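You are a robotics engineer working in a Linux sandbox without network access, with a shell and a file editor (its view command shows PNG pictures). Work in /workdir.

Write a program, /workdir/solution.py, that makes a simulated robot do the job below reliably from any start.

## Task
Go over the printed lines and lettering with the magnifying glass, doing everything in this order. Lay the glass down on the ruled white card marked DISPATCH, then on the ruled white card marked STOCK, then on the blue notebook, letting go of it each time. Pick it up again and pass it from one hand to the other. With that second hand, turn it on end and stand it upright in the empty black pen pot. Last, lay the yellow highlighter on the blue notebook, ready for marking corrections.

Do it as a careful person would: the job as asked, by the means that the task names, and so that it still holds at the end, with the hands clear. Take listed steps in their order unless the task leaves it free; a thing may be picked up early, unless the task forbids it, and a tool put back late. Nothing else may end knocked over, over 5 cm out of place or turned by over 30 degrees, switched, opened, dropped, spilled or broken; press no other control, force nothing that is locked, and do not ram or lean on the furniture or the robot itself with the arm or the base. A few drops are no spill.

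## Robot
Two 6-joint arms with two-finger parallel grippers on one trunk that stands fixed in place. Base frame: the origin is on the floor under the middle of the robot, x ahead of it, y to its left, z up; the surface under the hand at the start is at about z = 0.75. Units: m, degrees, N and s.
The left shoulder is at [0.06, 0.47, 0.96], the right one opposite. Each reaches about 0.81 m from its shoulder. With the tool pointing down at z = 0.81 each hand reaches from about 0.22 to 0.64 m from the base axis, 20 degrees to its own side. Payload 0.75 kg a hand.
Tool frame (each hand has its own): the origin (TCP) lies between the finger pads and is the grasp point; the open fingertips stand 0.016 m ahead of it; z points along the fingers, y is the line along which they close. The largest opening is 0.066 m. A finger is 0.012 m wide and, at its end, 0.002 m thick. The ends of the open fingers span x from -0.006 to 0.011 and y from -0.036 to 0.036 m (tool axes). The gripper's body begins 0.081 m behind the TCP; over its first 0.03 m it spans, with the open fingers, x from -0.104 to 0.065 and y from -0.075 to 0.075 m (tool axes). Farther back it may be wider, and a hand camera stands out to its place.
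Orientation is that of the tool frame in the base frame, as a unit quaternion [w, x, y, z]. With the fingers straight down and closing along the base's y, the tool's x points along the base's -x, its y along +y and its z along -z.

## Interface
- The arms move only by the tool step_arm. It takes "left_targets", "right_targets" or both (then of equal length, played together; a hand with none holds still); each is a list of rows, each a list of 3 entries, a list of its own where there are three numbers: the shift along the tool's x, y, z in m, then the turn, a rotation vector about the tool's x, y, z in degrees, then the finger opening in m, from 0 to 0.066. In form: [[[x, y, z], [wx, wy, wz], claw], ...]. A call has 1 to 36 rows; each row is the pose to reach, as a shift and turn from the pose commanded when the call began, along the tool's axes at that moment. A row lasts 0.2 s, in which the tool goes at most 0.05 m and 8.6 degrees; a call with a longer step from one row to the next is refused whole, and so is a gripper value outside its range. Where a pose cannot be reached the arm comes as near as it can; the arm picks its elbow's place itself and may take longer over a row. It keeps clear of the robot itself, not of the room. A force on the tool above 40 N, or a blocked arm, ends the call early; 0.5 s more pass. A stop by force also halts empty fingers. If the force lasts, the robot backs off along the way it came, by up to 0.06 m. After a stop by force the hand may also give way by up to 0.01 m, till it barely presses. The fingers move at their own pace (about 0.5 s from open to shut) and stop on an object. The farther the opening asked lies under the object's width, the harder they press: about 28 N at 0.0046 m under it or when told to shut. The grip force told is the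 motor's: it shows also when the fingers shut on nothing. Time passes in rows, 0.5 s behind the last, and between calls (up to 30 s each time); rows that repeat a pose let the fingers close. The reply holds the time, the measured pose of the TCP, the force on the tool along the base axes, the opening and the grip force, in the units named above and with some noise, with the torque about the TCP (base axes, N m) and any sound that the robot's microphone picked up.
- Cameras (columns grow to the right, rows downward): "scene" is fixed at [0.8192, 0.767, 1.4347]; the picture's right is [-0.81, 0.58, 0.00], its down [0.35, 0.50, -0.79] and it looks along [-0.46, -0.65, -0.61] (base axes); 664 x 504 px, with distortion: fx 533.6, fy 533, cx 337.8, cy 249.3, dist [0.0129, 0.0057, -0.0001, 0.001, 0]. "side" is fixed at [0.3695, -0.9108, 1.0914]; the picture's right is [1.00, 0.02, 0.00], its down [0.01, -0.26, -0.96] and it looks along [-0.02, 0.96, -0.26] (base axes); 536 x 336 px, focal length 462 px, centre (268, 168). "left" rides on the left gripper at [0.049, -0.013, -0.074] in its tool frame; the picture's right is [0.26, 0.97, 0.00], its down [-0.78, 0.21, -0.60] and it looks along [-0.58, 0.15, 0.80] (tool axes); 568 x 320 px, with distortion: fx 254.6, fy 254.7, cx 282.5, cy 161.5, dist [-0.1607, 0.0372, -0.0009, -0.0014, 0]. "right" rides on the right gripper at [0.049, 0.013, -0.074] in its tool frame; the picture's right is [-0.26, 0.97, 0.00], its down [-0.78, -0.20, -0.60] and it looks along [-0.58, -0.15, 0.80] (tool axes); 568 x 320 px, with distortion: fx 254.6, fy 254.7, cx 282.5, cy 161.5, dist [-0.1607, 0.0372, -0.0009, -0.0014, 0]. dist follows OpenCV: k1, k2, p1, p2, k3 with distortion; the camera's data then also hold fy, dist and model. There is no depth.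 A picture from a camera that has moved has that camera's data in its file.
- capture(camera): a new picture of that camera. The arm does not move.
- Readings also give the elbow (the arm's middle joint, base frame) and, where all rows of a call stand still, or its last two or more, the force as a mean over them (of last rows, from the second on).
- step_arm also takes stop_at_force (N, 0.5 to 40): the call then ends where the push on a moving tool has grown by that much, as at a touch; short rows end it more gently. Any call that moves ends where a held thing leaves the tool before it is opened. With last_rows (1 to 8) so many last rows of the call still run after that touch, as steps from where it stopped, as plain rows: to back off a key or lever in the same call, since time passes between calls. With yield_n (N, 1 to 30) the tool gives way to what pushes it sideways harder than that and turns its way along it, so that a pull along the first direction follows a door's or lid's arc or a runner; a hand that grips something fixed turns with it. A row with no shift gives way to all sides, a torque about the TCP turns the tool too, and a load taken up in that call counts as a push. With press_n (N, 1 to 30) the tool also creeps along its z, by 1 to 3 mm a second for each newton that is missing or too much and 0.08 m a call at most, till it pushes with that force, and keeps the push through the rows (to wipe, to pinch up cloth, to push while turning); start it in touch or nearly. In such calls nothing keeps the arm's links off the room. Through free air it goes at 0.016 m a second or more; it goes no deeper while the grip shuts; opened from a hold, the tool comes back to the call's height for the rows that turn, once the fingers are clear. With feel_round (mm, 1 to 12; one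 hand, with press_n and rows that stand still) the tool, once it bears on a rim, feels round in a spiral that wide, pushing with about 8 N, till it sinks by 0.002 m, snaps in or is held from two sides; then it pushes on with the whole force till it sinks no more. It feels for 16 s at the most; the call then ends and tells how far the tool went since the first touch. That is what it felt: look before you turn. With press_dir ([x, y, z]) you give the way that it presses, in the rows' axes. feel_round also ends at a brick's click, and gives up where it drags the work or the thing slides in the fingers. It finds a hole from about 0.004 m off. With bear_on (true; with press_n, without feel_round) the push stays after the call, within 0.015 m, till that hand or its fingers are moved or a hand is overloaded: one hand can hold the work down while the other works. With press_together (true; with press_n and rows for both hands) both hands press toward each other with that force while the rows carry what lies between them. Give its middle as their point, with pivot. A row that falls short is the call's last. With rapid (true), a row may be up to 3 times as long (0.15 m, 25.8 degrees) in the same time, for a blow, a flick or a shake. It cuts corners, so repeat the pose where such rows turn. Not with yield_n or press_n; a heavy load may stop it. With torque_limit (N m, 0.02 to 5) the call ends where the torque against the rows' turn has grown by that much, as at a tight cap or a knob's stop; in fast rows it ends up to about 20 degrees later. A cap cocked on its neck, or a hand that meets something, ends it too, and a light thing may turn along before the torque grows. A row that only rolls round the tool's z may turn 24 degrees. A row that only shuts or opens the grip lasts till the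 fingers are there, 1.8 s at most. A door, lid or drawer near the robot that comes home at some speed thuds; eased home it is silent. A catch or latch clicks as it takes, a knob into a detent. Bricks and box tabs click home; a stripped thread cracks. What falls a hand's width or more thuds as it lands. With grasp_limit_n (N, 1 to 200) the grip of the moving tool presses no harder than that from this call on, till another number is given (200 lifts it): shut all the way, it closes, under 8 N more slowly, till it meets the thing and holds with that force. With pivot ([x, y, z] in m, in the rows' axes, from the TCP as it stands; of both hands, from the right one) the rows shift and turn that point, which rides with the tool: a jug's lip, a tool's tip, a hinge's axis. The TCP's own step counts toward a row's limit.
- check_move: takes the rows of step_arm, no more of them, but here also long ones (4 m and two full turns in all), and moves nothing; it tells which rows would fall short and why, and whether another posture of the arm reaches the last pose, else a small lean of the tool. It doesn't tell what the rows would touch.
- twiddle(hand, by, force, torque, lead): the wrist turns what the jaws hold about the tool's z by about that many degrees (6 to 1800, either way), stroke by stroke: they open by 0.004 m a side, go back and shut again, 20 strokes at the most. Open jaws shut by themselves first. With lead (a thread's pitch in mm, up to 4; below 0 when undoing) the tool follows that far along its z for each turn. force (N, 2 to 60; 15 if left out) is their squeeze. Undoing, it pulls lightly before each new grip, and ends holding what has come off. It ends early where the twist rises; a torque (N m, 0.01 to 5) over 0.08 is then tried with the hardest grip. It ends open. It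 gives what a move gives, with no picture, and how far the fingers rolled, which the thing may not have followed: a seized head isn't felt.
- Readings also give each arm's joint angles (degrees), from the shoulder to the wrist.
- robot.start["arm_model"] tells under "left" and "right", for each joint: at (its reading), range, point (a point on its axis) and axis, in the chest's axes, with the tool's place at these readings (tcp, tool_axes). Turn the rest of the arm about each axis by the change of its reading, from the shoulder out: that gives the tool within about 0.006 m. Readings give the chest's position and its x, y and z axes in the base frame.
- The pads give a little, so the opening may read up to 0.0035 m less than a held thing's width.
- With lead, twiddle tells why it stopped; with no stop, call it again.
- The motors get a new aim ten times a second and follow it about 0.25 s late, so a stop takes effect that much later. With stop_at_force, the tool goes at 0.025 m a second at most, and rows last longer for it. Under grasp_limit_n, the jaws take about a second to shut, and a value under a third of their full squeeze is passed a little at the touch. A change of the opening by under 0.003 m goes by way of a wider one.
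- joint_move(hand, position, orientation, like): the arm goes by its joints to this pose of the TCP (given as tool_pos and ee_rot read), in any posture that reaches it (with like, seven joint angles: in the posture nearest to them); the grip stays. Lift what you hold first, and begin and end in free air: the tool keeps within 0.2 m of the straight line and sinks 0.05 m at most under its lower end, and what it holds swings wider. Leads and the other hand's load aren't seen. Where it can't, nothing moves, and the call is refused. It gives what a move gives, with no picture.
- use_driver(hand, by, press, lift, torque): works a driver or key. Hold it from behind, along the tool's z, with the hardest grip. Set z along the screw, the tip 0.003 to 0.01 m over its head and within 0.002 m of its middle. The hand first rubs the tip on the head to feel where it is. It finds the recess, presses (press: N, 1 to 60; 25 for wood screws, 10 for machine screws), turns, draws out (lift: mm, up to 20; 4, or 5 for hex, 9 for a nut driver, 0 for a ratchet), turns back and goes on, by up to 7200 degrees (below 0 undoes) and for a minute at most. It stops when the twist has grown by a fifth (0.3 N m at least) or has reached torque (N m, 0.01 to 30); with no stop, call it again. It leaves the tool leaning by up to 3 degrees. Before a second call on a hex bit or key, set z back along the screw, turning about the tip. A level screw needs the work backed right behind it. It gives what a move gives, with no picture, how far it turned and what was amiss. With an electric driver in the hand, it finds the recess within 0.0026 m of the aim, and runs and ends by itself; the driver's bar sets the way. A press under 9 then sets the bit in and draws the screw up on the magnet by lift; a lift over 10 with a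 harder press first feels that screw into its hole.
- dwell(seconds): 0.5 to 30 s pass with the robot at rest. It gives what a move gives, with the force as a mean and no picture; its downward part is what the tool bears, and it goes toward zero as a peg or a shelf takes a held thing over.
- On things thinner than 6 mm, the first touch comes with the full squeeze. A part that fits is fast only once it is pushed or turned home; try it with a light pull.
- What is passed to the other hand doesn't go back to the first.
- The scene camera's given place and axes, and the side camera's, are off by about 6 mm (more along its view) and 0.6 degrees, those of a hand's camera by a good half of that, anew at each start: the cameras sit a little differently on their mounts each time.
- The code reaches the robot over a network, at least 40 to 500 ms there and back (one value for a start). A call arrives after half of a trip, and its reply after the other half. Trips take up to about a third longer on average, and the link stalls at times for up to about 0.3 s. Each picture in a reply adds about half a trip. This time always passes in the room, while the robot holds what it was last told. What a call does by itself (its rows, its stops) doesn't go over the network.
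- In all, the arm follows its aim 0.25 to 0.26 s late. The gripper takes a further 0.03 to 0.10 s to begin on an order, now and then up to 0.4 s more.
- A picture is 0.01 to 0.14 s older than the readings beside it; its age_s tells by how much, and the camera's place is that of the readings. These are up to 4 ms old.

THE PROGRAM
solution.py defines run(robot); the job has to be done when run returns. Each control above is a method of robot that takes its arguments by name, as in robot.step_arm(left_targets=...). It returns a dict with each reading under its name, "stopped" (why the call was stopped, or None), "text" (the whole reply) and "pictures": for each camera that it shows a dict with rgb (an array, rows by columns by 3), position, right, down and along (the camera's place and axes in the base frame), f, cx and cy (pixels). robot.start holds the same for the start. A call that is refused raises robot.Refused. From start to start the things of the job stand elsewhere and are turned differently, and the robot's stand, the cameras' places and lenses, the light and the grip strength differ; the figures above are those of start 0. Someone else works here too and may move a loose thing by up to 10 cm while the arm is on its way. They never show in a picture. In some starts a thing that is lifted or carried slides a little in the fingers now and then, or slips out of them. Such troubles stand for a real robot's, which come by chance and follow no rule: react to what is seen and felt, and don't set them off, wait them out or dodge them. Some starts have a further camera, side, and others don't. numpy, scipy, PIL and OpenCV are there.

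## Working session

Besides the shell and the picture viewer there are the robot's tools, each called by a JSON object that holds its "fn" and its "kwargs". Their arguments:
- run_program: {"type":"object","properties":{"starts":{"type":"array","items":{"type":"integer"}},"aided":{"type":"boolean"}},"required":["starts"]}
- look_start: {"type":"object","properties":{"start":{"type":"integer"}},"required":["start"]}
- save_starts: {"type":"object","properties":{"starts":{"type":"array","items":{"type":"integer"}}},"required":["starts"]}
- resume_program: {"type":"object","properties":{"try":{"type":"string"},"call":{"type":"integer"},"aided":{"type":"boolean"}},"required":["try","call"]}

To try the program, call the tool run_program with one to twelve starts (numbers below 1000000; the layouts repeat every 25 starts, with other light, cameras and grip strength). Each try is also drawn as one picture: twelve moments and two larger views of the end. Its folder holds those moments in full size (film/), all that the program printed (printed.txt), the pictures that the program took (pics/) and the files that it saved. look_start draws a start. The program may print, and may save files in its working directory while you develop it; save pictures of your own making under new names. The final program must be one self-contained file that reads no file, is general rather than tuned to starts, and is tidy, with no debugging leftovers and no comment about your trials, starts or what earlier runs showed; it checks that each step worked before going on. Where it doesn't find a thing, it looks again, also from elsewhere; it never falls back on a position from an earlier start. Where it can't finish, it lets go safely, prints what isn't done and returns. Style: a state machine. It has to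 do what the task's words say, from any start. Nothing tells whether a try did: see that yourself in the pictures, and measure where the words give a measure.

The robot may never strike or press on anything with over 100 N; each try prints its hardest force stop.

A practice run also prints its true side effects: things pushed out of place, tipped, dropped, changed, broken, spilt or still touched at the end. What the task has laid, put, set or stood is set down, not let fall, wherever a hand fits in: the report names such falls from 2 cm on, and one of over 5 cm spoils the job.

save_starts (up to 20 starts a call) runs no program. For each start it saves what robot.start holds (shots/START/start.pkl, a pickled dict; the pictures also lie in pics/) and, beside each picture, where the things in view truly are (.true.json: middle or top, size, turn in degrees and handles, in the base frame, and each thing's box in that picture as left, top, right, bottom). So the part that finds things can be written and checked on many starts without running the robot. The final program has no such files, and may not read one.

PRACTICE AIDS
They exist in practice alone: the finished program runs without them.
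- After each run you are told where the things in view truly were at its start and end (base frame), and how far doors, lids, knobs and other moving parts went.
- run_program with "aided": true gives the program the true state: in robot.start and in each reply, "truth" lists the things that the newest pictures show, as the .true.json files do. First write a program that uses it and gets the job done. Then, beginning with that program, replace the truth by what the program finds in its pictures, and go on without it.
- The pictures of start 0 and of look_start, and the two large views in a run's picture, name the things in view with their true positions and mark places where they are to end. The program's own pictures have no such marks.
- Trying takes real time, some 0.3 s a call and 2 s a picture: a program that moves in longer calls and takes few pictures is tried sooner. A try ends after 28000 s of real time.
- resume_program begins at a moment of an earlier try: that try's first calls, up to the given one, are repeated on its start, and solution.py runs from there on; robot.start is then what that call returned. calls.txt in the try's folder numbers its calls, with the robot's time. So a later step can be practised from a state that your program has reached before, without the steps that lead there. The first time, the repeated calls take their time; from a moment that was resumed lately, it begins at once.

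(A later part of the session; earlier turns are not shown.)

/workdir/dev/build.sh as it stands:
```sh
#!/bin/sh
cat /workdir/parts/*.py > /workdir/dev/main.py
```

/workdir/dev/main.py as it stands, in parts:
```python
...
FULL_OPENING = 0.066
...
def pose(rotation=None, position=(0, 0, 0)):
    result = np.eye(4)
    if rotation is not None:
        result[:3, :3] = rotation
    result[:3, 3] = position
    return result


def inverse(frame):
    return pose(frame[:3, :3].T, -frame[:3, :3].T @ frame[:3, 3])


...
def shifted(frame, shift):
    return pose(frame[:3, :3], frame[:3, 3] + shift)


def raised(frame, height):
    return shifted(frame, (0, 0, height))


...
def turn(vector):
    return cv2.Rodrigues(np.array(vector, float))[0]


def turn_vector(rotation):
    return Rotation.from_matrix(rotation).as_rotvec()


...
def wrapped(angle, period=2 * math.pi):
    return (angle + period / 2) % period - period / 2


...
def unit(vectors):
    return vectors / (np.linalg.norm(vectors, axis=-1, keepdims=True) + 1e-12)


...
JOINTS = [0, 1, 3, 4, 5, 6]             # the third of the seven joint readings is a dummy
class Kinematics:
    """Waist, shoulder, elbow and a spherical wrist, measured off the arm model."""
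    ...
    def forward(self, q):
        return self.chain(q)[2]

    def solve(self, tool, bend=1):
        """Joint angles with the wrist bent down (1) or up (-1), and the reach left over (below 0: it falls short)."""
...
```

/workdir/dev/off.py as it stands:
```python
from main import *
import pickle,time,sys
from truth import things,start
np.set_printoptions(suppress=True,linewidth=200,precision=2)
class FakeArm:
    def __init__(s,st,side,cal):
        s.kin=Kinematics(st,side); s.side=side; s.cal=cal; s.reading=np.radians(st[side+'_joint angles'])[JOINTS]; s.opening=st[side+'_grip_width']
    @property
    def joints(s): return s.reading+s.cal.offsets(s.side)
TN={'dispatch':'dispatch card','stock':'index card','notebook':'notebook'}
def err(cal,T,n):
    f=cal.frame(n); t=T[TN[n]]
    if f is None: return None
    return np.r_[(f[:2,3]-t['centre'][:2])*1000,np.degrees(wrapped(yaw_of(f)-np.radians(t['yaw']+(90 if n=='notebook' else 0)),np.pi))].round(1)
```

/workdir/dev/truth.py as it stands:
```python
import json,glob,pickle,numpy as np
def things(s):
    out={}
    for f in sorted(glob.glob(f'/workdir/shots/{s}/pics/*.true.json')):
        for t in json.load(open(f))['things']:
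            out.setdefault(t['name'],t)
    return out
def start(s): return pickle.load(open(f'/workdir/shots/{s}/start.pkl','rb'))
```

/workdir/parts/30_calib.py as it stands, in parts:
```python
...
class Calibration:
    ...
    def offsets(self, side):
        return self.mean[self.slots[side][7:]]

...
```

View /workdir/start0/pics/000_scene.png

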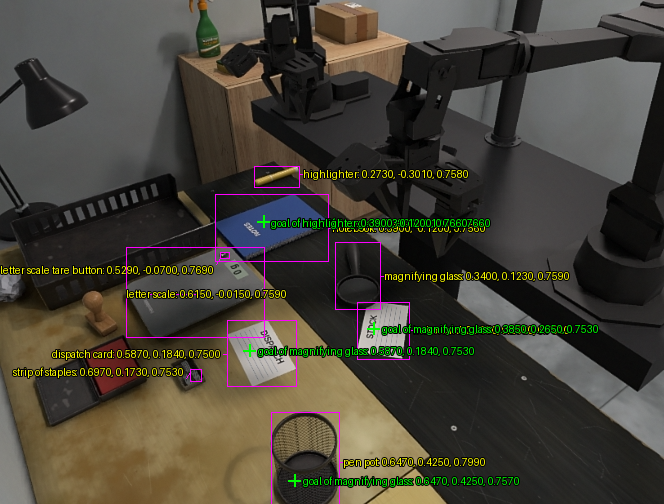

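View /workdir/start0/pics/000_left.png

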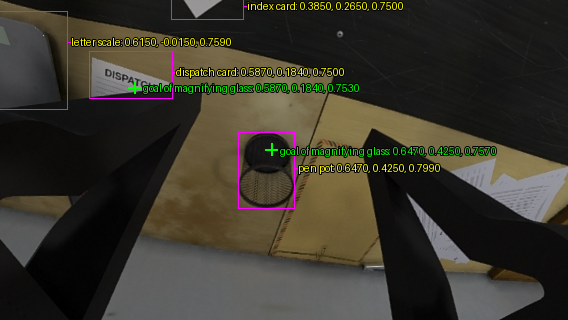

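```bash
cd /workdir; df -h . | tail -1; cat > parts/40_arm.py <<'EOF'


# ---------------------------------------------------------------------------------------------------- arms

class Setback(Exception):
    """A step did not work; the job goes on by way of its recovery state."""


Load = namedtuple("Load", "name frame")     # what a hand holds, and its frame in the tool's


class Arm:
    """One arm, moved in true poses: the calibrated offsets and the lag of the soft joints are allowed for."""

    def __init__(self, robot, side, calibration):
        self.robot, self.side, self.calibration = robot, side, calibration
        self.kin = Kinematics(robot.start, side)
        self.note(robot.start)
        self.command = self.measured
        self.in_step = False                # whether self.command is known to be what the robot was told
        self.claw = FULL_OPENING
        self.load = None

    def note(self, reply):
        w, x, y, z = reply[self.side + "_ee_rot"]
        self.measured = pose(Rotation.from_quat((x, y, z, w)).as_matrix(), reply[self.side + "_tool_pos"])
        self.reading = np.radians(reply[self.side + "_joint angles"])[JOINTS]
        self.opening = reply[self.side + "_grip_width"]

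    @property
    def joints(self):
        return self.reading + self.calibration.offsets(self.side)

    @property
    def tool(self):
        return self.kin.forward(self.joints) @ inverse(self.kin.forward(self.reading)) @ self.measured

    @property
    def bend(self):
        return 1 if self.reading[4] >= 0 else -1

    def posture(self, tool, bend=1):
        """The joint readings at which the tool truly has that pose, and the reach left over."""
        q, spare = self.kin.solve(tool, bend)
        return q - self.calibration.offsets(self.side), spare

    def send(self, poses, **options):
        """Play commanded poses; returns whether a force stopped them."""
        for first in range(0, len(poses), 20):
            before, lag = self.command, self.command[:3, 3] - self.measured[:3, 3]
            steps = [inverse(before) @ frame for frame in poses[first:first + 20]]
            rows = [[step[:3, 3].tolist(), np.degrees(turn_vector(step[:3, :3])).tolist(), self.claw] for step in steps]
            reply = self.robot.step_arm(**{self.side + "_targets": rows}, **options)
            self.note(reply)
            self.command = before @ steps[-1]
            distance, angle = gap(self.command, self.measured)
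            astray = distance > 0.05 or angle > 0.2
            if reply["stopped"] or astray:
                self.command, self.in_step = shifted(self.measured, lag), False
            if self.load and self.opening < 0.004:
                name, self.load = self.load.name, None
                raise Setback(f"the {name} slipped out of the {self.side} hand")
            if reply["stopped"] and "stop_at_force" in options:
                return True
            if reply["stopped"] or astray:
                raise Setback(f"the {self.side} arm did not get there: {reply['stopped'] or 'out of its reach'}")
        return False

    def resync(self):
        """In free air, give the robot an absolute pose, from which the rows count again."""
        if not self.in_step:
            x, y, z, w = Rotation.from_matrix(self.measured[:3, :3]).as_quat()
            self.command = self.measured
            self.note(self.robot.joint_move(hand=self.side, position=self.command[:3, 3].tolist(),
                                            orientation=[w, x, y, z],
                                            like=np.degrees(np.insert(self.reading, 2, 0)).tolist()))
            self.in_step = True

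    def swing(self, goal):
        """Go to a posture along a straight line in the joints."""
        self.resync()
        start = self.reading if abs(self.reading[4]) < 0.2 else self.kin.solve(self.command, self.bend)[0]
        start = self.reading + wrapped(start - self.reading)
        fine = [self.command] + [self.kin.forward(q) for q in np.linspace(start, goal, 25)[1:]]
        pace = (0.026, 0.10) if self.load else (0.04, 0.125)
        self.send(paced(fine, *pace))

    def reach(self, target, pace=0.015, **options):
        """Go straight to a true pose near by, commanding as far beyond it as the tool now lags."""
        nominal = self.kin.forward(self.posture(target, self.bend)[0])
        goal = pose(self.command[:3, :3] @ self.measured[:3, :3].T @ nominal[:3, :3],
                    nominal[:3, 3] + self.command[:3, 3] - self.measured[:3, 3])
        return self.send(paced([self.command, goal], pace, 0.07), **options)

    def settle(self, target, tolerance=0.002):
        for _ in range(4):
            distance, angle = gap(self.tool, target)
            if distance < tolerance and angle < 0.02:
                break
            self.reach(target)

    def rise(self, z):
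        for _ in range(2):
            tool = self.tool
            if tool[2, 3] < z - 0.008:
                self.reach(within_reach(self.kin, raised(tool, z - tool[2, 3]), self.bend))

    def lower(self, target, stages=(0.03, 0.012)):
        """Come down on a pose in stages, feeling the way; returns how far above it something was met, or None."""
        for height in (*stages, 0.0, 0.0):
            above = self.tool[2, 3] - target[2, 3]
            if above < height + 0.001:
                continue
            if self.reach(raised(target, height), 0.005, stop_at_force=9):
                return self.tool[2, 3] - target[2, 3]
        return None

    def set_claw(self, opening, rows=3):
        """Move the fingers evenly, with the tool at rest."""
        openings, self.claw = np.linspace(self.opening, opening, rows + 1)[1:], opening
        still = [[[0, 0, 0], [0, 0, 0], float(np.clip(value, 0, FULL_OPENING))] for value in (*openings, opening)]
        self.note(self.robot.step_arm(**{self.side + "_targets": still}))


def gap(a, b):
    """Distance and angle between two poses."""
    return np.linalg.norm(a[:3, 3] - b[:3, 3]), np.linalg.norm(turn_vector(a[:3, :3].T @ b[:3, :3]))


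def paced(poses, distance, angle):
    """Evenly spaced poses along a path, no farther from each other than that distance and angle."""
    lengths = [max(d / distance, a / angle, 1e-6) for d, a in map(gap, poses, poses[1:])]
    marks = np.r_[0, np.cumsum(lengths)]
    result = []
    for at in np.interp(np.linspace(0, marks[-1], math.ceil(marks[-1]) + 1)[1:], marks, np.arange(len(marks))):
        index = min(int(at), len(poses) - 2)
        step = inverse(poses[index]) @ poses[index + 1]
        result.append(poses[index] @ pose(turn((at - index) * turn_vector(step[:3, :3])), (at - index) * step[:3, 3]))
    return result


def within_reach(kin, tool, bend):
    """The pose, drawn in toward the shoulder if the arm would have to stretch fully."""
    spare = kin.solve(tool, bend)[1]
    inward = unit((kin.shoulder - tool[:3, 3]) * (1, 1, 0))
    return shifted(tool, 1.2 * max(0.008 - spare, 0) * inward)
EOF
cat > /tmp/k.py <<'EOF'
import sys; sys.path.insert(0,'/workdir/dev')
from off import *
st=start(0); k=Kinematics(st,'left'); print(k.upper,k.fore,k.hand,k.crook,np.degrees(k.limits),k.shoulder,k.sense, Kinematics(st,'right').sense)
names={}
for s in range(25):
    for n,t in things(s).items():
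        if 'size' in t: names.setdefault(n,[]).append(t['centre']+[t['foot_top_z'][1]]+t['size'])
for n,v in names.items():
    v=np.array(v); print(n,len(v),v.min(0),v.max(0))
EOF
sh dev/build.sh; python3 /tmp/k.py
```

```text
/dev/vda        252G  1.7G   80G   2% /
0.3058378328461016 0.2999958833050881 0.19981451398734776 0.19602944837956304 [[-175.  175.]
 [-104.   70.]
 [   2.  178.]
 [-175.  175.]
 [-105.  126.]
 [-175.  175.]] [0.06 0.47 0.96] -1.0 1.0
magnifying glass 25 [0.28 0.02 0.76 0.77 0.19 0.08 0.02] [0.48 0.21 0.76 0.77 0.19 0.08 0.02]
dispatch card 25 [0.4  0.1  0.75 0.75 0.13 0.08 0.  ] [0.65 0.31 0.75 0.75 0.13 0.08 0.  ]
index card 25 [0.26 0.07 0.75 0.75 0.13 0.08 0.  ] [0.46 0.4  0.75 0.75 0.13 0.08 0.  ]
notebook 25 [ 0.3  -0.2   0.76  0.76  0.15  0.21  0.01] [ 0.44 -0.01  0.76  0.76  0.15  0.21  0.01]
pen pot 25 [0.45 0.15 0.8  0.85 0.08 0.08 0.1 ] [0.74 0.46 0.8  0.85 0.08 0.08 0.1 ]
highlighter 25 [ 0.27 -0.36  0.76  0.77  0.12  0.02  0.02] [ 0.44 -0.18  0.76  0.77  0.12  0.02  0.02]
letter scale 21 [ 0.56 -0.07  0.76  0.77  0.17  0.22  0.02] [0.67 0.04 0.76 0.77 0.17 0.22 0.02]
strip of staples 4 [0.65 0.15 0.75 0.76 0.03 0.01 0.01] [0.7  0.22 0.75 0.76 0.03 0.01 0.01]
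open staple box 2 [0.66 0.16 0.76 0.76 0.06 0.03 0.01] [0.66 0.21 0.76 0.76 0.06 0.03 0.01]
letter tray 1 [ 0.64 -0.25  0.78  0.81  0.26  0.34  0.07] [ 0.64 -0.25  0.78  0.81  0.26  0.34  0.07]
```

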